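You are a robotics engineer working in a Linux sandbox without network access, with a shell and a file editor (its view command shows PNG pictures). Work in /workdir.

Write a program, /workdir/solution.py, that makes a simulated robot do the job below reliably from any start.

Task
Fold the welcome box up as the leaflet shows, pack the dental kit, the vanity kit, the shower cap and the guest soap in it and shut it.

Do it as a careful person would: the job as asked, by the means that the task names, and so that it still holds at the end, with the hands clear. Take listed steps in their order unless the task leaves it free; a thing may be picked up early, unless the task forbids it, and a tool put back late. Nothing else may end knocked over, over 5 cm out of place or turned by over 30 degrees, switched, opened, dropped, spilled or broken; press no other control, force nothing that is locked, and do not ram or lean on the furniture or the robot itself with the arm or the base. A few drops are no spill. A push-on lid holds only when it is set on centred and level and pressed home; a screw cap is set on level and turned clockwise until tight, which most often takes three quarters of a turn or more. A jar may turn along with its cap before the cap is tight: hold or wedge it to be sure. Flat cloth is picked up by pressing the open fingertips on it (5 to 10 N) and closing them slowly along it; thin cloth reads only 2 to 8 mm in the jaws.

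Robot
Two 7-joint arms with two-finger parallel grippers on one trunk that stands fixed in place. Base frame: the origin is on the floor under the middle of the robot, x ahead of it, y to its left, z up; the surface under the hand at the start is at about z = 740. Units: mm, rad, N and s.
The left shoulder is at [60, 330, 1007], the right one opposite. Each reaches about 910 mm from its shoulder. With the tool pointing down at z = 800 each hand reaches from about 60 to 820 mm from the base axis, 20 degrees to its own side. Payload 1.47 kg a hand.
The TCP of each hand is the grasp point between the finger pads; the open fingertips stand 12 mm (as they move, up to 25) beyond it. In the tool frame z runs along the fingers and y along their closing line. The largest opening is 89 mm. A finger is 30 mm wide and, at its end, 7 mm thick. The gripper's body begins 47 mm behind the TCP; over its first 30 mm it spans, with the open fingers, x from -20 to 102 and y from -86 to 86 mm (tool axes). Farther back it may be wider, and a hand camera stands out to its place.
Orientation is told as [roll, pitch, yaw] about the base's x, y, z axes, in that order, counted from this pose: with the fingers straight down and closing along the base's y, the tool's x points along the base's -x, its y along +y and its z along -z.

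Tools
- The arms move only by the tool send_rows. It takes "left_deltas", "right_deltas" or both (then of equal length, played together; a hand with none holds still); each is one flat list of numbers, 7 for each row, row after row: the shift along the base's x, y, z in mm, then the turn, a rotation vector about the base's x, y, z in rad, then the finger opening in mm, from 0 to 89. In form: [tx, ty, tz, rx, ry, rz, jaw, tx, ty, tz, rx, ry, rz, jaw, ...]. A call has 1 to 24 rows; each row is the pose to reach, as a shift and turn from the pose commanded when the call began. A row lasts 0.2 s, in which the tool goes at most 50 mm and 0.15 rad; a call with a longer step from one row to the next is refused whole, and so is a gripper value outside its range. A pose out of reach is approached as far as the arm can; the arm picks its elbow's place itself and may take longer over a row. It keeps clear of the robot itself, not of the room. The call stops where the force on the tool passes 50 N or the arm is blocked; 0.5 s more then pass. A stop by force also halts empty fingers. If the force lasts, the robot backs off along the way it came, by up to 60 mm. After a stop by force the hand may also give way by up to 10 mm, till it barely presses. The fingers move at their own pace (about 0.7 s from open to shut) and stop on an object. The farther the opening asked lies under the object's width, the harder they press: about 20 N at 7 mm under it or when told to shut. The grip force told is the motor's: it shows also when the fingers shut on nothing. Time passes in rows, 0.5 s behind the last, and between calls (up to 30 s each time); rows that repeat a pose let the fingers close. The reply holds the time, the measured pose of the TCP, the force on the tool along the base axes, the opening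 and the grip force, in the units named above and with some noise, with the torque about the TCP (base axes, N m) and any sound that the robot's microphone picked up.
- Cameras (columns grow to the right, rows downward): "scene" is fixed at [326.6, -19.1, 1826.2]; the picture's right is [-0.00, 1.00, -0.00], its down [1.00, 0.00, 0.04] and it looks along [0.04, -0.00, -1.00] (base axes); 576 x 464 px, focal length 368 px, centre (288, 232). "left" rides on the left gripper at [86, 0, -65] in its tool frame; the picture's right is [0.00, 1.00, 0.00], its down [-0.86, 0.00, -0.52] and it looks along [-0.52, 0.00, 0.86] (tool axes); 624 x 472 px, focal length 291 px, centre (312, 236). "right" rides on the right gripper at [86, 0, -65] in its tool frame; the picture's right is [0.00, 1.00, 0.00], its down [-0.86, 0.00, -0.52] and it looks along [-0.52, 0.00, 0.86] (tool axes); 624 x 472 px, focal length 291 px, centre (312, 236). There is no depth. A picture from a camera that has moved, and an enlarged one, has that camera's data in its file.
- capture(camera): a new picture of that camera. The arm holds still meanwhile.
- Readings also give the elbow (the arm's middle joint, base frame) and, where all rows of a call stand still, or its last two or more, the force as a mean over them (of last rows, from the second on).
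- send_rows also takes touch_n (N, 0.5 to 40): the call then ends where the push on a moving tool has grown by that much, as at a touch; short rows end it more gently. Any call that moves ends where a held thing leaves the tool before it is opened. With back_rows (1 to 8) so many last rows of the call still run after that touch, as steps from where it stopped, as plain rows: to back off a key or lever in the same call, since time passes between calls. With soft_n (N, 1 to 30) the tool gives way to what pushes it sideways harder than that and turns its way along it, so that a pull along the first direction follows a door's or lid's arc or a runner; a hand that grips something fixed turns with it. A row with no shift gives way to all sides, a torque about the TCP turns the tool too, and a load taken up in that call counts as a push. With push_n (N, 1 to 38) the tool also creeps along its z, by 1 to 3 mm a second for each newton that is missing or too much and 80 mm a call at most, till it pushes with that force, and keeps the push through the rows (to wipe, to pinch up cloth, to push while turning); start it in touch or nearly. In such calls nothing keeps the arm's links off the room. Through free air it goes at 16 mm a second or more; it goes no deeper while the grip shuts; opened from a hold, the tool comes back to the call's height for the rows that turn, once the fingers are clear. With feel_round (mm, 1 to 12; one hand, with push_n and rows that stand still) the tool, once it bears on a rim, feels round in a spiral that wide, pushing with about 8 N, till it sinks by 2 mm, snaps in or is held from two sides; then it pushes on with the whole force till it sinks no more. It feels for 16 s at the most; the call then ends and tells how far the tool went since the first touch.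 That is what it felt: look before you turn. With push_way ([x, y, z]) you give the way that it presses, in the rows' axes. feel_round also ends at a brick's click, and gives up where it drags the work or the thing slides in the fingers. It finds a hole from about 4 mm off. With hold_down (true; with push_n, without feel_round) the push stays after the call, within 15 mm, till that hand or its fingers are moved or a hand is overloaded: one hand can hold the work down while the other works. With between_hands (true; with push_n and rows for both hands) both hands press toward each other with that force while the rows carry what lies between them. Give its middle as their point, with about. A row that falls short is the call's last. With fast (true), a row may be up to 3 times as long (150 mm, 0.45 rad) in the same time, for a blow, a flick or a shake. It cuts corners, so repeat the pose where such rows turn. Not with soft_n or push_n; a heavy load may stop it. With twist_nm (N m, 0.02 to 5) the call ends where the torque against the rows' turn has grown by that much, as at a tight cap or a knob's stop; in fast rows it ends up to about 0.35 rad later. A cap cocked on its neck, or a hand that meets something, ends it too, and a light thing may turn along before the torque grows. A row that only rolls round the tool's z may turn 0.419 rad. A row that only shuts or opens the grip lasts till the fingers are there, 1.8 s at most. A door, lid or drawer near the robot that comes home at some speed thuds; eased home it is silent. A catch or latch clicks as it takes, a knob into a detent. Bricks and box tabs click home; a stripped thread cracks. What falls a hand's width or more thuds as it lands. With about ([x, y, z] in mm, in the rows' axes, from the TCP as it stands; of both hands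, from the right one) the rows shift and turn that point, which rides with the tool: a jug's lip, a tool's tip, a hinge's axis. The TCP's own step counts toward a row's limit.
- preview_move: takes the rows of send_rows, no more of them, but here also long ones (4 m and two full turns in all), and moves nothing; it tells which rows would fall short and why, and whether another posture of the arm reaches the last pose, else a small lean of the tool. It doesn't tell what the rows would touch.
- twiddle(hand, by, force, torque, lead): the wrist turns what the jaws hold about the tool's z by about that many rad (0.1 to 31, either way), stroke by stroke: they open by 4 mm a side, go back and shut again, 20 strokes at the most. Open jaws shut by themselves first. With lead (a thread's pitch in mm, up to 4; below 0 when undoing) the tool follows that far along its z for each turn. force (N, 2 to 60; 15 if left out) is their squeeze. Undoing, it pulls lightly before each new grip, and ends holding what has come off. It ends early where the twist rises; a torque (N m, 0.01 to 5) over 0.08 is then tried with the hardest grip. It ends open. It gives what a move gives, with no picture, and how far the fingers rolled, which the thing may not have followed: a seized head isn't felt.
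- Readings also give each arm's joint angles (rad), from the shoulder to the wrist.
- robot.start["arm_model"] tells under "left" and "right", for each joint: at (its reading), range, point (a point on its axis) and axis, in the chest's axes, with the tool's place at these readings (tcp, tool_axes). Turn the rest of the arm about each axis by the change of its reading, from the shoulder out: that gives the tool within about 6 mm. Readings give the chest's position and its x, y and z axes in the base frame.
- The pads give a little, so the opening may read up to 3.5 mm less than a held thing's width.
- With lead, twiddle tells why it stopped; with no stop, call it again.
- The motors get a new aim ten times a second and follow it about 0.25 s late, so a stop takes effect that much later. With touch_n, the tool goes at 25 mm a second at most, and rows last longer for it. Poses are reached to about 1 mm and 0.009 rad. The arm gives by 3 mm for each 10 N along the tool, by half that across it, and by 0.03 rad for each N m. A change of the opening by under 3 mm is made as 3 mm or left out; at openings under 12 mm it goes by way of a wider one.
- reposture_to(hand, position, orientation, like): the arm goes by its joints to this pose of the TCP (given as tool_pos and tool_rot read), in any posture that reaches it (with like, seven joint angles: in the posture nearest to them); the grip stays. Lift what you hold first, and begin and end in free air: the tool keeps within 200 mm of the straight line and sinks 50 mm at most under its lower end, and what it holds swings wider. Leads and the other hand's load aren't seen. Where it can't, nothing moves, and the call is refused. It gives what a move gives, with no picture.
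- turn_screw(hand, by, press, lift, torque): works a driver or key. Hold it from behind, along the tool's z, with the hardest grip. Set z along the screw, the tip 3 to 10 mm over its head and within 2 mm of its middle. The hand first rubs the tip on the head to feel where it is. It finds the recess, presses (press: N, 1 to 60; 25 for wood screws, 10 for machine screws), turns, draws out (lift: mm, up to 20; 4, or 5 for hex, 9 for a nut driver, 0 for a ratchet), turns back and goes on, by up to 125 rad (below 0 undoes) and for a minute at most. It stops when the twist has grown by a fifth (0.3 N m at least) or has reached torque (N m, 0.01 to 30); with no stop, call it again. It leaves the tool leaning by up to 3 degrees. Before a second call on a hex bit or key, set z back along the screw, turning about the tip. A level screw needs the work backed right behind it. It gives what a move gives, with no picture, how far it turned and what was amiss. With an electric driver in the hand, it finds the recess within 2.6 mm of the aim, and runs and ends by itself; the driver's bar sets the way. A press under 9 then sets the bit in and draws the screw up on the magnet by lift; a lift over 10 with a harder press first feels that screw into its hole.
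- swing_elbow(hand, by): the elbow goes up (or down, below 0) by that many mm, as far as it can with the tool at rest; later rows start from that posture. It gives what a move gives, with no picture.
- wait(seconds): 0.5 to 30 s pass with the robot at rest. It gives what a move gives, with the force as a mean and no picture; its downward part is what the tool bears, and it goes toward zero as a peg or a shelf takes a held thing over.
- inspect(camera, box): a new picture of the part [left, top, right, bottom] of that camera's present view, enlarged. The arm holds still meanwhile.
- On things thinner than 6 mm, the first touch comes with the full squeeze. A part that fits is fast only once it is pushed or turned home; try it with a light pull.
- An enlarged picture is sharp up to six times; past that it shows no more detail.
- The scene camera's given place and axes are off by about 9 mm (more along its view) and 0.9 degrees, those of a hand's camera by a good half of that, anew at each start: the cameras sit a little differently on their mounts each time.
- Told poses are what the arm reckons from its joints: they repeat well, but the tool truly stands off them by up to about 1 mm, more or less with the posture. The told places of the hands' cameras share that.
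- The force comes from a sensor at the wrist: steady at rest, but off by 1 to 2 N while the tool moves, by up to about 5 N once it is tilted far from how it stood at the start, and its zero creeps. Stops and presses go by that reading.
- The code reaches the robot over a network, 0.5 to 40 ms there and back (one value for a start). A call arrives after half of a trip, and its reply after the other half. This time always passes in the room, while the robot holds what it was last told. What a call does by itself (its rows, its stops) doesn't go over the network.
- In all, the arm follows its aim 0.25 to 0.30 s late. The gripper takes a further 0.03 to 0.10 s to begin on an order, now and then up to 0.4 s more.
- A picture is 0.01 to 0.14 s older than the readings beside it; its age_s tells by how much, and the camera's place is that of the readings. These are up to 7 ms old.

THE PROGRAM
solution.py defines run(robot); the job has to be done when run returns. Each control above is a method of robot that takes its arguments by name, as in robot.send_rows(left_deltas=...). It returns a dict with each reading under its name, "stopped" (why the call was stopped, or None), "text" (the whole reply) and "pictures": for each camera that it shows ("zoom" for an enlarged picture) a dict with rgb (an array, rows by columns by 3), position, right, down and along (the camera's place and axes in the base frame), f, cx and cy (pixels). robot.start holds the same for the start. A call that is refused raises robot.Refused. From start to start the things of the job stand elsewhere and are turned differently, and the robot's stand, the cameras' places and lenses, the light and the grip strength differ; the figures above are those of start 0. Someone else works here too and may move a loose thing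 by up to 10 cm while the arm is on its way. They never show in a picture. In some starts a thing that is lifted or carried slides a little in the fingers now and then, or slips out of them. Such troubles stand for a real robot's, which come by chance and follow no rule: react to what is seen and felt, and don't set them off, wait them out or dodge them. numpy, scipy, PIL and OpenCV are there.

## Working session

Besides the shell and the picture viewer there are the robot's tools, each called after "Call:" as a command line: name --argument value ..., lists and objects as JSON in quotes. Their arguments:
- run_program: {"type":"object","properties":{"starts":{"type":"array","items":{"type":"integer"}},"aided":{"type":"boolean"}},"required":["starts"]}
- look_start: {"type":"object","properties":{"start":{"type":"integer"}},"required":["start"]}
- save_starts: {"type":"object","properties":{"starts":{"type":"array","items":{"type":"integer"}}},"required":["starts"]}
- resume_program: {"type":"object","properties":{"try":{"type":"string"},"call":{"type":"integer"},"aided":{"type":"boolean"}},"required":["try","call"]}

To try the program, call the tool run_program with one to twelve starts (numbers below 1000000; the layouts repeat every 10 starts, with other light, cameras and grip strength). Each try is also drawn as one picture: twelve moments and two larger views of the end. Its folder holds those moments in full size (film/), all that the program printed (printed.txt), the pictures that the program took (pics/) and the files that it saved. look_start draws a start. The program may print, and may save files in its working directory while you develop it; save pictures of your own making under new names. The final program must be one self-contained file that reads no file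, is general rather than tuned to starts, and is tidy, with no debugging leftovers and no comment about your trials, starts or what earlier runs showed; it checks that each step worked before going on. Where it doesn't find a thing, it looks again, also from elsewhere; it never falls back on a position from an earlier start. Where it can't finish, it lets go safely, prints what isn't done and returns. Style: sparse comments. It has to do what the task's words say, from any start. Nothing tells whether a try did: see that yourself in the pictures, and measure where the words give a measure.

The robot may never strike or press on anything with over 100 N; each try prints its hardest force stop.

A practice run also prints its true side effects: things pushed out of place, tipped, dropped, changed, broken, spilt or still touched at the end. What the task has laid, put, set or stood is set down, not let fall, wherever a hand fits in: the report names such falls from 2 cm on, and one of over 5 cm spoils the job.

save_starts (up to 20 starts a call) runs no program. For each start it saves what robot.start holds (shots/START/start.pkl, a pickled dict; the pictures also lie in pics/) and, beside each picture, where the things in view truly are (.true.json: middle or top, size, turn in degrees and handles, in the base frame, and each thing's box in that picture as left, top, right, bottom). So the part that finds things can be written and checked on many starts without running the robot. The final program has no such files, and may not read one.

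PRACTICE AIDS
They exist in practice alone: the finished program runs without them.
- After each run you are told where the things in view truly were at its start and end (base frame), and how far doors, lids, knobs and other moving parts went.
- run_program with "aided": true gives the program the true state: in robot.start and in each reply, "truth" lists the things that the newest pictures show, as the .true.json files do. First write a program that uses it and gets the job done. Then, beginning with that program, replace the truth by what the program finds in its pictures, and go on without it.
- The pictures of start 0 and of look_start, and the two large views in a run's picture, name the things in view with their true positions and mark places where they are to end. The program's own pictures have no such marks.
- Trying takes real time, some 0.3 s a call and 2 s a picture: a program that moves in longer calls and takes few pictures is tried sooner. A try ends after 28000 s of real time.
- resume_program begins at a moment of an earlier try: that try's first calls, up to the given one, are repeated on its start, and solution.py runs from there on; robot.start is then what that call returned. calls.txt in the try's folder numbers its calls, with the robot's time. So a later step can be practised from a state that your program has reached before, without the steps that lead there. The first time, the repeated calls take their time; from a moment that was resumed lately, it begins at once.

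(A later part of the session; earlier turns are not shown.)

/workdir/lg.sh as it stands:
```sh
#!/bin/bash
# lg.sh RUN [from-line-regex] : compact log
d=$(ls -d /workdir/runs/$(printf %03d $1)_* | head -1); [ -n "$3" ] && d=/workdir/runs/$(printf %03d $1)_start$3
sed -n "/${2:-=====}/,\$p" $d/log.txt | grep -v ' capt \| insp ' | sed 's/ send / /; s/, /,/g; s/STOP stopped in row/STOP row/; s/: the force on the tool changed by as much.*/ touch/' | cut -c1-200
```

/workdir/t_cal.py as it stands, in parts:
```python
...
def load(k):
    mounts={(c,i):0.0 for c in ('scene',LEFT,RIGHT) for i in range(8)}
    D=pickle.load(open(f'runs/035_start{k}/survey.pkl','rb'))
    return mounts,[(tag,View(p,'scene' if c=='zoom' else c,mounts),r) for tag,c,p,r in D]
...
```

Call:
run_program --starts '[8,5,0]' --aided true

```text
start 8: the program ran to its end; ended at 519 s after 312 calls; force stops 0; side effects: none; picture: runs/053_start8/film.png
truly, at the start (base frame, mm): welcome box middle [559.0, 17.0, 741.0], turned -61.0 degrees; dental kit middle [500.0, -188.0, 751.0], turned -123.0 degrees; welcome box inside top [560.0, 17.0, 742.0], turned -61.0 degrees; vanity kit middle [747.0, -275.0, 749.0], turned -32.0 degrees; shower cap middle [613.0, 306.0, 749.0], turned 28.0 degrees; guest soap middle [539.0, 389.0, 749.0], turned -73.0 degrees; welcome box right front ear middle [534.0, -137.0, 741.0], turned to -0.0 degrees (shut 90.0, open 0.0); welcome box inner wall middle [426.0, -58.0, 741.0], turned to 0.0 degrees (shut 90.0, open 0.0); welcome box wall top middle [451.0, -44.0, 741.0], turned to 0.0 degrees (shut 90.0, open 0.0); welcome box front wall middle [476.0, -30.0, 741.0], turned to -0.0 degrees (shut 90.0, open 0.0); welcome box right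 side middle [619.0, -90.0, 741.0], turned to -0.0 degrees (shut 90.0, open 0.0); welcome box left side middle [499.0, 123.0, 741.0], turned to -0.0 degrees (shut 90.0, open 0.0); welcome box left front ear middle [415.0, 76.0, 741.0], turned to -0.0 degrees (shut 90.0, open 0.0); welcome box left back ear middle [583.0, 169.0, 741.0], turned to 0.0 degrees (shut 90.0, open 0.0); welcome box right back ear middle [701.0, -43.0, 741.0], turned to 0.0 degrees (shut 90.0, open 0.0); welcome box back wall middle [643.0, 63.0, 741.0], turned to -0.0 degrees (shut 90.0, open 0.0)
truly, at the end (base frame, mm): welcome box middle [490.0, 22.0, 741.0], turned -82.0 degrees; welcome box inside top [491.0, 22.0, 742.0], turned -82.0 degrees; welcome box left lid wing middle [481.0, 112.0, 771.0], turned to 93.3 degrees (shut 90.0, open 0.0); welcome box left side middle [477.0, 117.0, 767.0], turned to 89.5 degrees (shut 90.0, open 0.0); welcome box left back ear middle [548.0, 98.0, 767.0], turned to 89.5 degrees (shut 90.0, open 0.0); welcome box right side middle [503.0, -74.0, 767.0], turned to 89.5 degrees (shut 90.0, open 0.0); welcome box right lid wing middle [505.0, -69.0, 771.0], turned to 91.9 degrees (shut 90.0, open 0.0); welcome box lid middle [496.0, 22.0, 791.0], turned to 93.9 degrees (shut 90.0, open 0.0); welcome box back wall middle [560.0, 31.0, 767.0], turned to 87.8 degrees (shut 90.0, open 0.0); welcome box wall top middle [423.0, 13.0, 793.0], turned to 88.8 degrees (shut 90.0, open 0.0); welcome box lid flap middle [429.0, 13.0, 767.0], turned to 85.9 degrees (shut 90.0, open 0.0); welcome box inner wall middle [426.0, 13.0, 768.0], turned to 90.4 degrees (shut 90.0, open 0.0); welcome box front wall middle [421.0, 12.0, 767.0], turned to 89.5 degrees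 (shut 90.0, open 0.0)
truly, parts that move: welcome box right front ear turns from 90 (shut) to 0 (open) degrees: -0 at the start, -6.6 to 158.5 on the way, 89.6 at the end; welcome box inner wall turns from 90 (shut) to 0 (open) degrees: 0 at the start, 0 to 105.6 on the way, 90.4 at the end; welcome box wall top turns from 90 (shut) to 0 (open) degrees: 0 at the start, 0 to 99.8 on the way, 88.8 at the end; welcome box front wall turns from 90 (shut) to 0 (open) degrees: -0 at the start, -0 to 90.6 on the way, 89.5 at the end; welcome box right side turns from 90 (shut) to 0 (open) degrees: -0 at the start, -0 to 140.9 on the way, 89.5 at the end; welcome box left side turns from 90 (shut) to 0 (open) degrees: -0 at the start, -0 to 141.3 on the way, 89.5 at the end; welcome box left front ear turns from 90 (shut) to 0 (open) degrees: -0 at the start, -7.4 to 159.8 on the way, 89.6 at the end; welcome box left back ear turns from 90 (shut) to 0 (open) degrees: 0 at the start, -7.4 to 158.2 on the way, 89.5 at the end
end {'fro': 90, 'top': 89, 'inn': 90, 'bac': 88, 'lid': 94, 'fla': 86, 'RS': 90, 'RW': 92, 'RFE': 90, 'RBE': 90, 'LS': 90, 'LW': 93, 'LBE': 90}

start 5: the program ran to its end; ended at 611 s after 378 calls; force stops 0; side effects: none; picture: runs/053_start5/film.png
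truly, at the start (base frame, mm): welcome box middle [653.0, 84.0, 741.0], turned 71.0 degrees; dental kit middle [479.0, -176.0, 749.0], turned -160.0 degrees; welcome box inside top [652.0, 84.0, 742.0], turned 71.0 degrees; vanity kit middle [625.0, -197.0, 749.0], turned -35.0 degrees; shower cap middle [620.0, 325.0, 749.0], turned 107.0 degrees; guest soap middle [487.0, 339.0, 749.0], turned -20.0 degrees; welcome box lid flap middle [392.0, 172.0, 741.0], turned to 0.0 degrees (shut 90.0, open 0.0); welcome box right lid wing middle [508.0, 252.0, 741.0], turned to 0.0 degrees (shut 90.0, open 0.0); welcome box lid middle [475.0, 144.0, 741.0], turned to 0.0 degrees (shut 90.0, open 0.0); welcome box left lid wing middle [436.0, 39.0, 741.0], turned to 0.0 degrees (shut 90.0, open 0.0); welcome box back wall middle [563.0, 115.0, 741.0], turned to -0.0 degrees (shut 90.0, open 0.0); welcome box right back ear middle [602.0, 230.0, 741.0], turned to 0.0 degrees (shut 90.0, open 0.0); welcome box left back ear middle [524.0, -1.0, 741.0], turned to 0.0 degrees (shut 90.0, open 0.0); welcome box right side middle [692.0, 200.0, 741.0], turned to 0.0 degrees (shut 90.0, open 0.0); welcome box left side middle [614.0, -32.0, 741.0], turned to 0.0 degrees (shut 90.0, open 0.0)
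truly, at the end (base frame, mm): welcome box middle [467.0, 18.0, 741.0], turned -86.0 degrees; welcome box left lid wing middle [464.0, 109.0, 772.0], turned to 94.4 degrees (shut 90.0, open 0.0); welcome box left side middle [461.0, 114.0, 767.0], turned to 89.4 degrees (shut 90.0, open 0.0); welcome box left back ear middle [530.0, 91.0, 767.0], turned to 89.5 degrees (shut 90.0, open 0.0); welcome box right lid wing middle [475.0, -74.0, 772.0], turned to 91.4 degrees (shut 90.0, open 0.0); welcome box right side middle [473.0, -78.0, 767.0], turned to 89.4 degrees (shut 90.0, open 0.0); welcome box lid middle [473.0, 18.0, 792.0], turned to 93.4 degrees (shut 90.0, open 0.0); welcome box back wall middle [537.0, 23.0, 767.0], turned to 87.8 degrees (shut 90.0, open 0.0); welcome box wall top middle [400.0, 14.0, 793.0], turned to 88.7 degrees (shut 90.0, open 0.0); welcome box lid flap middle [406.0, 14.0, 768.0], turned to 86.4 degrees (shut 90.0, open 0.0); welcome box inner wall middle [402.0, 14.0, 768.0], turned to 90.5 degrees (shut 90.0, open 0.0); welcome box front wall middle [397.0, 13.0, 767.0], turned to 89.5 degrees (shut 90.0, open 0.0)
truly, parts that move: welcome box lid flap turns from 90 (shut) to 0 (open) degrees: 0 at the start, 0 to 108.9 on the way, 86.4 at the end; welcome box right lid wing turns from 90 (shut) to 0 (open) degrees: 0 at the start, -0.7 to 155.2 on the way, 91.4 at the end; welcome box lid turns from 90 (shut) to 0 (open) degrees: 0 at the start, -1.1 to 93.4 on the way, 93.4 at the end; welcome box left lid wing turns from 90 (shut) to 0 (open) degrees: 0 at the start, 0 to 154.7 on the way, 94.4 at the end; welcome box back wall turns from 90 (shut) to 0 (open) degrees: -0 at the start, -2.7 to 90.4 on the way, 87.8 at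 the end; welcome box right back ear turns from 90 (shut) to 0 (open) degrees: 0 at the start, -7.1 to 159.1 on the way, 89.5 at the end; welcome box left back ear turns from 90 (shut) to 0 (open) degrees: 0 at the start, -8 to 158.1 on the way, 89.5 at the end; welcome box right side turns from 90 (shut) to 0 (open) degrees: 0 at the start, 0 to 141.2 on the way, 89.4 at the end
Trying to make room: the grip was lost.
end {'fro': 90, 'top': 89, 'inn': 90, 'bac': 88, 'lid': 93, 'fla': 86, 'RS': 89, 'RW': 91, 'RFE': 90, 'RBE': 90, 'LS': 89, 'LW': 94, 'LFE': 90, 'LBE': 90}

start 0: the program ran to its end; ended at 597 s after 383 calls; force stops 0; side effects: none; picture: runs/053_start0/film.png
truly, at the start (base frame, mm): welcome box middle [432.0, -39.0, 741.0], turned -81.0 degrees; dental kit middle [541.0, -299.0, 749.0], turned 64.0 degrees; welcome box inside top [433.0, -39.0, 742.0], turned -81.0 degrees; vanity kit middle [386.0, -393.0, 749.0], turned -180.0 degrees; shower cap middle [618.0, 246.0, 749.0], turned 68.0 degrees; guest soap middle [347.0, 252.0, 749.0], turned 49.0 degrees; welcome box left side middle [414.0, 82.0, 741.0], turned to 0.0 degrees (shut 90.0, open 0.0); welcome box left back ear middle [508.0, 95.0, 741.0], turned to 0.0 degrees (shut 90.0, open 0.0); welcome box right side middle [450.0, -160.0, 741.0], turned to 0.0 degrees (shut 90.0, open 0.0); welcome box right front ear middle [354.0, -174.0, 741.0], turned to -0.0 degrees (shut 90.0, open 0.0); welcome box left front ear middle [318.0, 67.0, 741.0], turned to -0.0 degrees (shut 90.0, open 0.0); welcome box right back ear middle [544.0, -146.0, 741.0], turned to 0.0 degrees (shut 90.0, open 0.0); welcome box left lid wing middle [604.0, 100.0, 741.0], turned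 to 0.0 degrees (shut 90.0, open 0.0); welcome box back wall middle [526.0, -25.0, 741.0], turned to -0.0 degrees (shut 90.0, open 0.0); welcome box front wall middle [337.0, -53.0, 741.0], turned to -0.0 degrees (shut 90.0, open 0.0); welcome box wall top middle [309.0, -58.0, 741.0], turned to -0.0 degrees (shut 90.0, open 0.0)
truly, at the end (base frame, mm): welcome box middle [284.0, -107.0, 741.0], turned -123.0 degrees; dental kit middle [318.0, -130.0, 751.0], turned -129.0 degrees; welcome box inside top [285.0, -108.0, 742.0], turned -123.0 degrees; vanity kit middle [262.0, -130.0, 751.0], turned 56.0 degrees; shower cap middle [263.0, -129.0, 769.0], turned 56.0 degrees; guest soap middle [307.0, -64.0, 751.0], turned 55.0 degrees; welcome box lid flap middle [403.0, -184.0, 912.0], turned to 64.0 degrees (shut 90.0, open 0.0); welcome box right lid wing middle [332.0, -247.0, 845.0], turned to 93.8 degrees (shut 90.0, open 0.0); welcome box lid middle [396.0, -180.0, 835.0], turned to 32.1 degrees (shut 90.0, open 0.0); welcome box left lid wing middle [431.0, -95.0, 845.0], turned to 95.0 degrees (shut 90.0, open 0.0); welcome box right back ear middle [304.0, -201.0, 766.0], turned to 89.8 degrees (shut 90.0, open 0.0); welcome box back wall middle [360.0, -157.0, 757.0], turned to 37.5 degrees (shut 90.0, open 0.0); welcome box left side middle [336.0, -27.0, 767.0], turned to 91.5 degrees (shut 90.0, open 0.0); welcome box left back ear middle [377.0, -87.0, 766.0], turned to 91.0 degrees (shut 90.0, open 0.0); welcome box right side middle [232.0, -187.0, 767.0], turned to 91.5 degrees (shut 90.0, open 0.0); welcome box wall top middle [227.0, -71.0, 793.0], turned to 89.2 degrees (shut 90.0, open 0.0)
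truly, parts that move: welcome box left side turns from 90 (shut) to 0 (open) degrees: 0 at the start, 0 to 143.4 on the way, 91.5 at the end; welcome box left back ear turns from 90 (shut) to 0 (open) degrees: 0 at the start, -11.7 to 159.7 on the way, 91 at the end; welcome box right side turns from 90 (shut) to 0 (open) degrees: 0 at the start, 0 to 144 on the way, 91.5 at the end; welcome box right front ear turns from 90 (shut) to 0 (open) degrees: -0 at the start, -13 to 158.2 on the way, 89.6 at the end; welcome box left front ear turns from 90 (shut) to 0 (open) degrees: -0 at the start, -11.7 to 159.7 on the way, 89.6 at the end; welcome box right back ear turns from 90 (shut) to 0 (open) degrees: 0 at the start, -12.9 to 158.2 on the way, 89.8 at the end; welcome box left lid wing turns from 90 (shut) to 0 (open) degrees: 0 at the start, 0 to 152.7 on the way, 95 at the end; welcome box back wall turns from 90 (shut) to 0 (open) degrees: -0 at the start, -2.8 to 90.4 on the way, 37.5 at the end
Trying to pack the guest soap: the grip was lost.
Trying to shut the box: a move ended early (left hand out of reach, approached as far as the arm can).
Drawing back the left hand: a move ended early (left hand out of reach, approached as far as the arm can).
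Drawing back the left hand: a move ended early (left hand out of reach, approached as far as the arm can).
Trying to shut the box: a move ended early (left hand out of reach, approached as far as the arm can).
Drawing back the left hand: a move ended early (left hand out of reach, approached as far as the arm can).
Drawing back the left hand: a move ended early (left hand out of reach, approached as far as the arm can).
Trying to shut the box: the box was not found.
Drawing back the left hand: a move ended early (left hand out of reach, approached as far as the arm can).
Drawing back the left hand: a move ended early (left hand out of reach, approached as far as the arm can).
Not done: shut the box
end {'top': 89, 'bac': 38, 'lid': 32, 'fla': 64, 'RS': 92, 'RW': 94, 'RBE': 90, 'LS': 92, 'LW': 95, 'LBE': 91}
```

```bash
cd /workdir; ./lg.sh 53 '===== 10' 0 | cut -c1-170 | head -90
```

```text
===== 10 pack the guest soap call 289
290 468.5 pack/pick |l [337,322,832] F=[-0.6,-0.6,-0.2] w=88.7 
   ITEM guest soap left ([337.96,324.49,51.03,0.95,1.0],[-0.0,0.5,0.0,0.0])
292 469.5 pack/pick |l [338,324,827] F=[-0.6,-0.3,-0.1] w=63.5 
293 472.3 pack/pick |l [338,324,772] F=[-0.4,-0.1,-0.1] w=63.5 
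294 474.0 pick/grip |l [338,324,772] F=[-0.4,0.0,-0.1] w=40.0 g=18.7 
295 475.5 pack/carry |l [395,231,800] F=[-0.5,-0.1,-0.2] w=34.5  STOP row 6 (left hand): the held thing left the tool; the commanded pose is now the measured one
296 477.1 let_go/stand_back |r [453,-255,961] F=[-0.3,-0.2,0.0] w=88.7 
297 478.2 let_go/grip |l [395,231,800] F=[-0.5,-0.2,-0.1] w=50.5 
298 479.2 let_go |l [395,230,881] F=[0.1,0.2,-0.3] w=50.5 
299 480.9 let_go/stand_back |l [453,254,962] F=[0.1,0.4,0.2] w=88.4 
   OBS [421.8,11.1,-90.0] err [-1.2,-0.9,-0.0] 
303 482.2 locate/stand_back |r [452,-255,961] F=[-0.4,-0.3,-0.1] w=88.7 |l [452,254,961] F=[0.3,0.6,0.3] w=88.4 
   ITEM guest soap scene ([352.55,304.71,61.26,0.91,0.49],[0.6,0.7,3.3,0.0])
305 484.1 pack/pick |l [352,305,832] F=[-0.5,-0.5,-0.4] w=88.4 
   ITEM guest soap left ([352.03,304.26,58.1,0.93,1.0],[0.0,0.3,0.1,0.0])
307 485.1 pack/pick |l [352,304,826] F=[-0.2,-0.2,-0.3] w=63.5 
308 487.8 pack/pick |l [352,304,772] F=[-0.4,-0.1,-0.5] w=63.5 
309 489.6 pick/grip |l [352,304,772] F=[-0.3,-0.3,-0.2] w=40.0 g=19.2 
310 491.3 pack/carry |l [408,210,800] F=[-0.2,0.0,-0.5] w=40.0 g=19.3 
   OBS [422.7,10.6,-90.1] err [-0.5,-1.4,-0.1] 
313 492.6 pack/carry |l [409,211,842] F=[-0.5,0.3,-0.6] w=40.0 g=19.0 
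314 495.0 set_down/carry |l [409,57,842] F=[-0.5,-0.2,-1.0] w=40.0 g=18.9 
   INHAND guest soap [0.0,-1.8,-1.7] ([0.3,0.3,-0.2],0)
316 496.4 set_down/carry |l [409,58,784] F=[-0.8,0.1,-0.9] w=40.0 g=19.6 
317 498.8 set_down/carry |l [409,58,774] F=[0.2,-0.4,-0.5] w=40.0 g=19.2  STOP row 10 (left hand) touch
318 499.9 set_down/grip |l [409,58,774] F=[0.0,-0.3,-0.4] w=47.3 
319 501.0 pack/set_down |l [408,58,842] F=[-0.4,0.0,-0.5] w=47.3 
320 502.4 pack |l [408,57,872] F=[-0.1,-0.3,-0.4] w=88.7 
   ITEM guest soap left ([408.58,57.35,89.84,0.92,0.8],[0.6,-0.7,-0.2,0.0])
322 505.1 pack/stand_back |l [452,253,962] F=[-0.2,0.6,0.3] w=88.7 
===== 11 shut the box call 322
   OBS [422.5,11.2,-90.1] err [-0.7,-0.8,-0.1] 
326 507.4 shut/tuck_lid |l [347,102,856] F=[0.2,1.4,0.5] w=31.9 
327 508.7 shut/tuck_lid |l [355,73,792] F=[0.1,0.6,0.5] w=31.9 
328 510.0 tuck_lid/grip |l [355,73,792] F=[0.3,0.0,0.6] w=6.7 g=19.6 
329 515.4 shut/tuck_lid |r [537,-66,899] F=[0.0,-0.4,-0.5] w=0.0 g=16.6 bac=77 lid=4
330 519.1 shut/tuck_lid |r [433,-66,909] F=[2.1,-1.4,1.5] w=42.9 g=2.1 lid=25 fla=82
331 520.3 tuck_lid/grip |l [355,73,792] F=[0.0,0.5,0.4] w=19.7 
332 523.7 shut/tuck_lid |l [292,172,884] F=[-0.3,0.7,0.8] w=19.7 bac=90
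333 527.5 shut/tuck_lid |r [376,-65,853] F=[-0.8,0.2,0.7] w=42.0 lid=62 fla=78
334 529.8 shut/tuck_lid |l [526,110,877] F=[-0.3,0.6,-0.4] w=0.0 g=16.9 lid=64 fla=72 NOTE left  row 8 (row 8: joint 1,6 at its end (1 is at the shoulder); short by 15.0 
335 531.0 let_go/grip |r [377,-65,854] F=[-0.3,-0.2,0.2] w=58.0 fla=65
336 532.1 let_go |r [376,-146,853] F=[-0.6,-0.5,0.5] w=58.0 lid=62 fla=60
337 537.4 let_go/stand_back |r [439,-233,962] F=[-0.3,-0.1,0.1] w=88.7 bac=46 lid=32 fla=54
338 539.0 let_go/stand_back |r [454,-253,962] F=[-0.1,-0.1,0.3] w=88.7 
339 542.7 repo stand_back/unwind
340 543.9 let_go/grip |l [526,110,877] F=[-0.8,0.2,-0.7] w=15.9 bac=34
341 544.6 let_go |l [526,112,886] F=[-0.4,0.2,-0.6] w=15.9  NOTE left  row 1 (row 1: joint 1,6 at its end (1 is at the shoulder); short by 30.0 mm and 0.0 rad)
342 545.8 let_go/grip |l [526,112,886] F=[-0.4,0.2,-0.7] w=31.9 
343 546.5 let_go |l [525,112,896] F=[-0.7,0.2,-0.8] w=31.9  NOTE left  row 1 (row 1: joint 1,6 at its end (1 is at the shoulder); short by 30.0 mm and 0.0 rad)
   OBS [386.3,-21.4,-93.7] err [4.1,0.6,-0.1] bac=37/34 lid=29/31 fla=56/54
   OBS [380.6,-20.9,-93.8] err [-1.6,1.1,-0.3] 
352 549.9 shut/tuck_lid |l [312,76,856] F=[-0.1,0.7,0.4] w=31.9 
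353 551.1 shut/tuck_lid |l [318,46,792] F=[-0.7,0.6,0.5] w=31.9 
354 552.4 tuck_lid/grip |l [318,46,792] F=[-0.7,0.3,0.3] w=6.7 g=19.6 
355 557.9 shut/tuck_lid |r [491,-105,899] F=[0.0,-0.3,-0.2] w=0.0 g=14.0 bac=56 lid=34
356 561.6 shut/tuck_lid |r [386,-97,909] F=[-0.1,0.0,0.4] w=42.0 lid=48
357 562.8 tuck_lid/grip |l [318,46,792] F=[-0.4,1.2,0.7] w=19.7 
358 565.4 shut/tuck_lid |l [262,149,883] F=[-0.7,1.4,0.3] w=19.7 bac=74
359 569.2 shut/tuck_lid |r [331,-91,870] F=[7.9,-0.9,41.6] w=49.6 g=13.8 lid=52 fla=115 RS=92 RW=102 LW=103
360 571.5 shut/tuck_lid |l [491,82,877] F=[-0.4,0.5,-1.0] w=0.0 g=16.4 bac=77 RBE=103 NOTE left  row 8 (row 8: joint 1,6 at its end (1 is at the shoulder); short by 24.0 
361 572.9 let_go/grip |r [330,-93,856] F=[0.6,1.1,4.1] w=67.9 g=2.5 fla=97
362 573.8 let_go |r [324,-171,854] F=[0.4,2.0,5.1] w=67.6 g=2.8 fla=99 LW=99
363 575.8 let_go/stand_back |r [325,-173,934] F=[-0.3,-0.1,-0.2] w=66.4 bac=55 lid=36 fla=64 RW=94 RBE=90 LW=95 STOP row 3 (right hand): the held thing left the tool; the
364 581.5 let_go/stand_back |r [406,-242,961] F=[-0.2,0.2,0.1] w=88.7 bac=39 lid=32 LS=92
365 582.9 let_go/stand_back |r [420,-254,961] F=[-0.1,0.0,0.1] w=88.7 
366 586.4 repo stand_back/unwind
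367 587.6 let_go/grip |l [491,81,877] F=[-0.6,0.2,-0.4] w=15.9 
368 589.1 let_go |l [491,83,896] F=[-0.4,0.4,-0.6] w=15.9  NOTE left  row 1 (row 1: joint 1,6 at its end (1 is at the shoulder); short by 21.0 mm and 0.0 rad)
369 590.3 let_go/grip |l [491,83,896] F=[-0.6,0.3,-0.9] w=31.9 
370 591.0 let_go |l [491,85,916] F=[-0.7,0.3,-0.7] w=31.9  NOTE left  row 1 (row 1: joint 1,6 at its end (1 is at the shoulder); short by 21.0 mm and 0.0 rad)
376 592.9 let_go/stand_back |r [420,-254,962] F=[-0.2,-0.3,-0.2] w=88.7 
377 594.1 let_go/grip |l [491,85,916] F=[-0.8,0.3,-0.7] w=48.1 
378 594.8 let_go |l [491,86,925] F=[-0.9,0.2,-0.2] w=48.1  NOTE left  row 1 (row 1: joint 1,6 at its end (1 is at the shoulder); short by 30.0 mm and 0.0 rad)
379 596.0 let_go/grip |l [491,86,925] F=[-0.9,0.0,-0.4] w=64.1 
380 596.7 let_go |l [491,88,934] F=[-0.7,0.2,-0.3] w=64.1  NOTE left  row 1 (row 1: joint 1,6 at its end (1 is at the shoulder); short by 30.0 mm and 0.0 rad)
END {'top': 89,'bac': 38,'lid': 32,'fla': 64,'RS': 92,'RW': 94,'RBE': 90,'LS': 92,'LW': 95,'LBE': 91} {'dental kit': ([113.0,-55.0,11.0],0),'vanity kit': ([117.0,-111.0,1
```

```bash
cd /workdir && grep -n "shut\|tuck\|let_go\|stand_back" runs/053_start0/joints.txt | tail -32 | cut -d: -f2-; echo; grep "shut\|tuck" runs/053_start8/joints.txt; python3 - <<'E'
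import pickle
s=pickle.load(open('shots/0/start.pkl','rb'))
print([np for np in [j['range'] for j in s['arm_model']['left']['joints']]] if 'joints' in s['arm_model']['left'] else s['arm_model']['left'].keys())
E
```

```text
298 let_go l[0.2, -0.3, 0.1, 2.6, 0.0, 0.8, 1.7]
299 stand_back l[0.2, -0.2, -0.1, 2.3, 0.4, 1.1, 1.4]
303 stand_back r[0.4, -0.3, -0.3, 2.3, 0.3, 1.0, 1.5] l[0.2, -0.2, -0.1, 2.3, 0.4, 1.1, 1.4]
322 stand_back l[0.1, -0.2, -0.1, 2.3, 0.4, 1.1, 1.4]
326 tuck_lid l[0.4, -0.3, 0.1, 2.7, 0.8, 0.6, 1.5]
327 tuck_lid l[0.5, 0.0, 0.2, 2.6, 1.1, 0.4, 1.2]
329 tuck_lid r[0.1, 0.6, -0.1, 2.1, 1.6, 1.6, -1.1]
330 tuck_lid r[0.1, 0.3, -0.1, 2.4, 1.6, 1.6, -2.3]
332 tuck_lid l[1.9, -1.0, -1.1, 2.6, 2.3, -0.9, -0.2]
333 tuck_lid r[-1.3, 1.4, 1.2, 2.6, 0.6, 0.4, -2.6]
334 tuck_lid l[3.1, -1.3, -1.7, 1.1, 1.9, -1.7, -0.5]
336 let_go r[-1.6, 1.2, 1.2, 2.6, 0.5, 0.7, -2.6]
337 stand_back r[-2.5, 0.3, 2.5, 2.4, 0.5, 1.0, 0.7]
338 stand_back r[-2.5, 0.3, 2.6, 2.3, 0.2, 1.0, 1.5]
341 let_go l[3.1, -1.3, -1.7, 1.1, 1.9, -1.7, -0.5]
343 let_go l[3.1, -1.2, -1.7, 1.1, 2.0, -1.6, -0.6]
352 tuck_lid l[2.4, -1.0, -1.4, 2.4, 2.1, -0.8, -0.0]
353 tuck_lid l[2.6, -0.9, -1.6, 2.4, 2.0, -0.6, 0.1]
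355 tuck_lid r[-0.2, 0.4, 0.2, 2.3, 1.6, 1.5, -1.1]
356 tuck_lid r[-0.2, 0.2, 0.2, 2.6, 1.6, 1.5, -2.4]
358 tuck_lid l[2.2, -1.3, -1.1, 2.7, 2.1, -1.1, 0.1]
359 tuck_lid r[-1.6, 1.4, 1.2, 2.9, 0.5, 0.4, -2.6]
360 tuck_lid l[3.1, -1.3, -1.6, 1.3, 1.9, -1.7, -0.4]
362 let_go r[-1.8, 1.2, 1.1, 2.8, 0.4, 0.7, -2.6]
363 stand_back r[-2.2, 1.7, 1.2, 2.9, -0.4, 0.8, -1.7]
364 stand_back r[-2.3, 0.6, 2.4, 2.5, 0.2, 1.0, 1.1]
365 stand_back r[-2.5, 0.4, 2.6, 2.5, 0.1, 1.0, 1.6]
368 let_go l[3.1, -1.2, -1.6, 1.3, 2.0, -1.6, -0.4]
370 let_go l[3.1, -1.2, -1.6, 1.2, 2.0, -1.7, -0.5]
376 stand_back r[-0.0, -0.3, 0.0, 2.4, 0.4, 1.1, 1.4]
378 let_go l[3.1, -1.2, -1.6, 1.2, 2.0, -1.7, -0.5]
380 let_go l[3.1, -1.1, -1.7, 1.2, 2.1, -1.7, -0.5]

282 tuck_lid l[1.0, -0.1, -0.6, 2.6, 0.7, 0.5, 1.6]
283 tuck_lid l[1.1, 0.2, -0.5, 2.5, 1.1, 0.5, 1.2]
285 tuck_lid r[-0.0, 1.0, 0.2, 1.3, 1.4, 1.5, -0.8]
286 tuck_lid r[-0.1, 0.8, 0.2, 1.6, 1.5, 1.5, -0.9]
287 tuck_lid r[-0.1, 0.5, 0.2, 2.1, 1.5, 1.5, -2.2]
289 tuck_lid l[2.4, 0.8, -2.1, 2.7, 1.2, 1.3, 1.1]
290 tuck_lid r[-0.1, 0.6, 0.2, 2.2, 1.5, 1.5, -3.0]
291 tuck_lid l[1.2, 1.0, -1.1, 1.5, 1.0, 1.3, 1.6]
292 tuck_lid r[-0.7, 0.8, 0.8, 2.2, 1.2, 1.1, -3.0]
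293 tuck_lid r[-1.0, 1.1, 1.1, 2.3, 0.9, 0.8, -3.1]
294 tuck_lid r[-1.0, 1.3, 1.1, 2.3, 0.7, 0.7, -3.1]
295 tuck_lid r[-1.1, 1.3, 1.1, 2.3, 0.7, 0.7, -3.0]
296 tuck_lid r[-1.1, 1.3, 1.1, 2.3, 0.7, 0.7, -2.5]
297 tuck_lid r[-1.3, 1.2, 1.1, 2.3, 0.6, 0.9, -2.4]
298 tuck_lid l[1.2, 1.0, -1.1, 1.4, 0.9, 1.4, 1.7]
299 shut l[1.8, 0.7, -1.3, 2.1, 1.1, 1.0, 1.5]
300 shut l[1.8, 0.7, -1.3, 2.1, 1.1, 1.0, 1.5]
302 shut l[1.8, 0.7, -1.3, 2.1, 1.1, 1.0, 1.5]
dict_keys(['at', 'range', 'point', 'axis', 'slides', 'tcp', 'tool_axes'])
```

```bash
cd /workdir && ls && wc -l src/*.py && cat src/a_geometry.py src/c_arms.py
```

```text
__pycache__
build.py
exp
kin.py
lg.sh
mk.sh
mont.py
pics
runs
shots
solution.py
src
start0
t_cal.py
t_col.py
t_dent.py
t_edge.py
t_item.py
t_res.py
tmp
tv.py
vis.py
  190 src/a_geometry.py
  261 src/b_vision.py
  187 src/c_arms.py
  126 src/d_poses.py
  652 src/e_job.py
   70 src/z_debug.py
 1486 total
"""Fold the welcome box, pack the four amenities and shut it.

Box frame: origin on the table under the floor's middle, X to the right, Y toward
the lid, Z up. Lengths are in mm, angles in degrees.
"""
import cv2
import numpy as np
from scipy.spatial.transform import Rotation

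TABLE = 740.0
LEFT, RIGHT = 'left', 'right'
SIGN = {RIGHT: 1, LEFT: -1}
OTHER = {RIGHT: LEFT, LEFT: RIGHT}
UP = np.array([0.0, 0.0, 1.0])


class Trouble(Exception):
    """A step did not work out."""


# ---------------------------------------------------------------- geometry

def vec(*a):
    return np.array(a, float)


def unit(v):
    return np.asarray(v, float) / max(np.linalg.norm(v), 1e-9)


def sin(a):
    return np.sin(np.radians(a))


def cos(a):
    return np.cos(np.radians(a))


def wrap(a, period=360):
    return (a + period / 2) % period - period / 2


def rot(v):
    """Rotation matrix of a rotation vector in degrees."""
    a = np.linalg.norm(v)
    x, y, z = unit(v)
    K = np.array([[0, -z, y], [z, 0, -x], [-y, x, 0]])
    return np.eye(3) + sin(a) * K + (1 - cos(a)) * K @ K


def rotvec(R):
    return Rotation.from_matrix(R).as_rotvec()


def axes(z, x):
    z = unit(z)
    x = unit(x - z * (x @ z))
    return np.stack([x, np.cross(z, x), z], 1)


def tip_length(jaw):
    """How far the fingertips stand beyond the TCP at an opening."""
    q = np.linspace(0.87, 0, 60)
    opening = 2 * (9 + 35.465 * np.cos(q) - 42.039 * np.sin(q))
    return float(np.interp(jaw, opening, 35.465 * np.sin(q) + 42.039 * np.cos(q) - 29.9))


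class Frame:
    def __init__(self, origin, R):
        self.origin, self.R = origin, R

    @staticmethod
    def on_table(x, y, yaw):
        return Frame(vec(x, y, TABLE), rot((0, 0, yaw)))

    @property
    def yaw(self):
        return np.degrees(np.arctan2(self.R[1, 0], self.R[0, 0]))

    def point(self, *p):
        return self.origin + self.R @ vec(*p)

    def way(self, *d):
        return self.R @ vec(*d)

    def world(self, points):
        return self.origin + points @ self.R.T

    def local(self, points):
        return (points - self.origin) @ self.R

    def shifted(self, *p):
        return Frame(self.point(*p), self.R)

    def hinged(self, pivot, turn):
        R = self.R @ rot(turn)
        return Frame(self.point(*pivot) - R @ vec(*pivot), R)

    def tilted(self, a):
        return Frame(self.origin, self.R @ rot((a, 0, 0)))

    def lid(self, opening):
        """Lid frame (Y along the lid, Z inward): the back wall takes the first 90 degrees."""
        wall = self.shifted(0, 69.5, 1).tilted(min(opening, 90))
        return wall.shifted(0, 51.5, 0).tilted(max(opening - 90, 0))

    def aim(self, hand, p, roll=0, lean=0, pitch=0, jaw=0, offset=(0, 0)):
        """Hand pose with the fingertips at p; X counts toward the hand's own side.

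        At roll 0 the jaws close along X, at 90 along Y. Lean tips the wrist outward,
        pitch toward the front. The offset, in tool x and y, is the point that is put at p.
        """
        M = self.R @ np.diag([SIGN[hand], 1, 1])
        L = M @ rot((0, lean, 0)) @ rot((pitch, 0, 0))
        x, y, z = L @ vec(sin(roll), cos(roll), 0), L @ vec(cos(roll), -sin(roll), 0), -L @ UP
        tcp = self.origin + M @ vec(*p) - offset[0] * x - offset[1] * y - tip_length(jaw) * z
        return tcp, axes(z, x), jaw


BENCH = Frame.on_table(0, 0, -90)


def mirrored(half):
    return half + [(-x, y) for x, y in half[::-1]]


def make_panels():
    """name: (parent, point on the crease, crease axis, outline on the flat blank)"""
    panels = {
        'floor': (None, None, None, mirrored([(96, -69.5), (96, 69.5)])),
        'front': ('floor', (0, -69.5, 1), (-1, 0, 0), mirrored([(96, -121.5), (96, -69.5)])),
        'top': ('front', (0, -121.5, 1), (-1, 0, 0), mirrored([(93.5, -126), (93.5, -121.5)])),
        'inner': ('top', (0, -126, 1), (-1, 0, 0), mirrored(
            [(36, -177), (38, -179), (68, -179), (70, -177), (90.5, -177), (93.5, -126)])),
        'back': ('floor', (0, 69.5, 1), (1, 0, 0), mirrored([(96, 69.5), (96, 121)])),
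        'lid': ('back', (0, 121, 1), (1, 0, 0), mirrored([(92.5, 121), (92.5, 253)])),
        'flap': ('lid', (0, 253, 1), (1, 0, 0), mirrored([(88, 253), (76, 297)])),
    }
    side = [(96, -67.5), (148, -67.5), (148, 67.5), (96, 67.5)]
    wing = [(92.5, 126), (100.5, 128), (111.5, 136), (124.5, 151), (137, 175), (137, 230.5), (92.5, 248)]
    for hand, s in SIGN.items():
        panels[f'{hand} side'] = ('floor', (s * 96, 0, 1), (0, -s, 0), [(s * x, y) for x, y in side])
        panels[f'{hand} wing'] = ('lid', (s * 92.5, 0, 1), (0, -s, 0), [(s * x, y) for x, y in wing])
        for end, e, tip in (('front', -1, 127), ('back', 1, 124)):
            ear = [(98, 67.5), (146.5, 67.5), (146.5, tip - 20), (136.5, tip), (98, tip)]
            panels[f'{hand} {end} ear'] = (
                f'{hand} side', (0, e * 67.5, 1), (e, 0, 0), [(s * x, e * y) for x, y in ear])
    return {k: (*v[:3], np.array([(x, y, 1) for x, y in v[3]], float)) for k, v in panels.items()}


PANELS = make_panels()
FLAT = {name: 0.0 for name in PANELS if name != 'floor'}

# length, width, height
ITEMS = {
    'dental kit': (150, 30, 19),
    'vanity kit': (84, 42, 18),
    'shower cap': (66, 44, 18),
    'guest soap': (58, 40, 19),
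}


def frame_of(state):
    return Frame.on_table(state['x'], state['y'], state['yaw'])


def panel_frames(state):
    frames = {'floor': frame_of(state)}
    for name, (parent, pivot, axis, _) in PANELS.items():
        if parent:
            frames[name] = frames[parent].hinged(pivot, vec(*axis) * state[name])
    return frames


def box_faces(state, eye):
    """The face of each panel that is turned to the eye."""
    faces = []
    for name, F in panel_frames(state).items():
        faces.append(F.world(PANELS[name][3] + UP * np.sign(F.local(eye)[2] - 1)))
    return faces


def item_faces(name, state, top_only=False):
    length, width, height = ITEMS[name]
    F = frame_of(state).shifted(0, 0, state['z'])
    foot = np.array([(x, y, 0) for x, y in mirrored([(length / 2, -width / 2), (length / 2, width / 2)])])
    top = foot + UP * height
    sides = [np.array([foot[i - 1], foot[i], top[i], top[i - 1]]) for i in range(4)]
    return [F.world(face) for face in [top] + ([] if top_only else sides)]


# ---------------------------------------------------------------- arms

def split_turn(hand, Q):
    """Tilt of the tool from the vertical (a rotation vector) and its roll."""
    axis = np.cross(-UP, Q[:, 2])
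    tilt = unit(axis) * np.degrees(np.arctan2(np.linalg.norm(axis), -Q[2, 2]))
    x = rot(-tilt) @ Q[:, 0]
    return tilt, wrap(np.degrees(np.arctan2(-SIGN[hand] * x[1], x[0])) + 40) - 40


def join_turn(hand, tilt, roll):
    return rot(tilt) @ axes(-UP, vec(cos(roll), -SIGN[hand] * sin(roll), 0))


def upright(hand, position, roll, jaw=89):
    return vec(*position), join_turn(hand, np.zeros(3), roll), jaw


def moved(pose, shift=(0, 0, 0), jaw=None):
    return pose[0] + shift, pose[1], pose[2] if jaw is None else jaw


def rows_between(hand, start, goal, step=45, least=1):
    (tilt0, roll0), (tilt1, roll1) = split_turn(hand, start[1]), split_turn(hand, goal[1])
    turn = np.hypot(np.linalg.norm(tilt1 - tilt0), roll1 - roll0)
    n = int(np.ceil(max(least, np.linalg.norm(goal[0] - start[0]) / step, turn / 7.8)))
    while True:
        rows = [(start[0] + (goal[0] - start[0]) * t,
                 join_turn(hand, tilt0 + (tilt1 - tilt0) * t, roll0 + (roll1 - roll0) * t), goal[2])
                for t in np.arange(1, n + 1) / n]
        if all(np.linalg.norm(rotvec(b[1] @ a[1].T)) < 0.148 for a, b in zip([start] + rows, rows)):
            return rows
        n += 1


def corners(xs, ys, zs):
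    return np.array([(x, y, z) for x in xs for y in ys for z in zs], float)


def arm_solids(tool, jaw, elbow):
    """Convex pieces that enclose an arm, for masking it out of pictures."""
    tip = tip_length(jaw)
    solids = [np.vstack([corners((-17, 17), s * vec(jaw / 2 - 2, jaw / 2 + 14), [tip + 2]),
                         corners((-17, 17), s * vec(jaw / 2 - 2, jaw / 2 + 34), [tip - 62])]) for s in (-1, 1)]
    solids.append(corners((-22, 22), (-jaw / 2 - 40, jaw / 2 + 40), (tip - 58, -75)))
    solids += [corners((-42, 42), (-55, 55), (-75, -170)), corners((20, 105), (-22, 22), (-45, -130)),
               corners((-60, 60), (-60, 60), (-170, -310))]
    ball = corners(*[(-70, 70)] * 3)
    return [tool.world(s) for s in solids] + [np.vstack([ball + tool.point(0, 0, -280), ball + elbow])]


class Arms:
    """Both arms. A pose is (TCP, tool axes, opening)."""

    def __init__(self, robot):
        self.robot, self.reply = robot, dict(robot.start)
        self.goal = {hand: (*self.pose(hand), min(self.width(hand), 89)) for hand in SIGN}
        self.clicks = 0

    def call(self, control, **arguments):
        try:
            reply = getattr(self.robot, control)(**arguments)
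        except self.robot.Refused as refusal:
            raise Trouble(f'the robot refused a call ({refusal})')
        self.reply.update(reply)
        self.clicks += str(reply.get('heard')).count('click')
        return reply

    def pose(self, hand):
        turn = Rotation.from_euler('xyz', self.reply[f'{hand}_tool_rot']).as_matrix()
        return vec(*self.reply[f'{hand}_tool_pos']), turn @ np.diag([-1, 1, -1])

    def width(self, hand):
        return max(float(self.reply[f'{hand}_gripper_width']), 0)

    def solids(self, hand):
        return arm_solids(Frame(*self.pose(hand)), self.width(hand), vec(*self.reply[f'{hand}_elbow']))

    def sync(self, hand):
        self.goal[hand] = (*self.pose(hand), self.goal[hand][2])

    def wait(self, seconds):
        self.call('wait', seconds=seconds)

    def send(self, rows, **options):
        """One call of up to 24 rows a hand; returns why it ended early, if it did."""
        deltas = {}
        for hand, poses in rows.items():
            P, Q, _ = self.goal[hand]
            deltas[f'{hand}_deltas'] = [float(x) for p, q, jaw in poses
                                        for x in (*(p - P), *rotvec(q @ Q.T), np.clip(jaw, 0, 89))]
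        reply = self.call('send_rows', **deltas, **options)
        end = reply['stopped'] or next((key for key in reply if 'reach' in key), '')
        for hand, poses in rows.items():
            self.goal[hand] = poses[-1]
            if end or 'push_n' in options:
                self.sync(hand)
        return end

    def move(self, routes, step=45, least=1, carrying=False, **options):
        """Take each hand through its poses; True if a touch ended the move."""
        paths = {}
        for hand, poses in routes.items():
            starts = [self.goal[hand]] + poses
            paths[hand] = [row for a, b in zip(starts, poses) for row in rows_between(hand, a, b, step, least)]
        while paths:
            n = min(24, max(map(len, paths.values())))
            end = self.send({hand: (path + path[-1:] * n)[:n] for hand, path in paths.items()}, **options)
            if 'left the tool' in end:
                if carrying:
                    raise Trouble('the grip was lost')
                for hand, path in paths.items():
                    here = self.goal[hand]
                    k = np.argmin([np.linalg.norm(row[0] - here[0]) for row in path[:n]])
                    paths[hand] = rows_between(hand, here, path[k], step) + path[k + 1:]
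            elif 'touch_n' in options and 'as much as was asked' in end:
                return True
            elif end:
                raise Trouble(f'a move ended early ({end})')
            else:
                paths = {hand: path[n:] for hand, path in paths.items() if len(path) > n}
        return False

    def go(self, hand, *poses, **options):
        return self.move({hand: list(poses)}, **options)

    def travel(self, goals, height=860, **options):
        """Up, across and down."""
        routes = {}
        for hand, goal in goals.items():
            here, level = self.goal[hand], max(height, goal[0][2])
            rise, drop = level - here[0][2], level - goal[0][2]
            routes[hand] = ([moved(here, rise * UP)] * bool(rise > 1) + [moved(goal, drop * UP)]
                            + [goal] * bool(drop > 1))
        self.move(routes, **options)

    def grip(self, hand, opening):
        self.go(hand, moved(self.goal[hand], jaw=opening), least=2)
        return self.width(hand)

    def bear_down(self, hand, force, keep=True):
        end = self.send({hand: [self.goal[hand]] * (3 if keep else 5)},
                        push_n=force, push_way=[0, 0, -1], hold_down=keep)
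        if end:
            raise Trouble(f'pressing down ended early ({end})')

    def unwind(self, hand):
        """Bring an elbow that has drifted round back over the shoulder."""
        joints = self.reply[f'{hand}_joint angles']
        if max(abs(joints[0]), abs(joints[2])) > 0.6 or abs(joints[4]) > 1.5:
            self.call('reposture_to', hand=hand, position=self.reply[f'{hand}_tool_pos'],
                      orientation=self.reply[f'{hand}_tool_rot'], like=[0, 0.2, 0, 2, 0, 1.3, 1.6])
            self.sync(hand)

    def lift(self, hand, height=70):
        self.go(hand, moved(self.goal[hand], height * UP))
        self.sync(hand)


class Eyes:
    def __init__(self, arms):
        self.arms = arms
        self.mounts = {(camera, i): 0.0 for camera in ('scene', LEFT, RIGHT) for i in range(8)}
        self.overview = None

    def view(self, camera, picture):
        view = View(picture, camera, self.mounts)
        for hand in SIGN:
            view.hide(self.arms.solids(hand)[:3 if hand == camera else None])
        return view

    def capture(self, camera):
        view = self.view(camera, self.arms.call('capture', camera=camera)['pictures'][camera])
        if camera == 'scene':
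            self.overview = view
        return view

    def close_up(self, box):
        """The part of the scene camera's view around the box, enlarged."""
        uv = self.overview.project(np.vstack(box_faces(box, self.overview.told.origin)))
        size = vec(*self.overview.shape[::-1])
        half = size * min(((np.ptp(uv, axis=0) / 2 + 22) / size).max(), 0.5)
        middle = np.clip((uv.min(0) + uv.max(0)) / 2, half, size - half)
        part = [int(x) for x in (*(middle - half), *(middle + half))]
        return self.view('scene', self.arms.call('inspect', camera='scene', box=part)['pictures']['zoom'])
```

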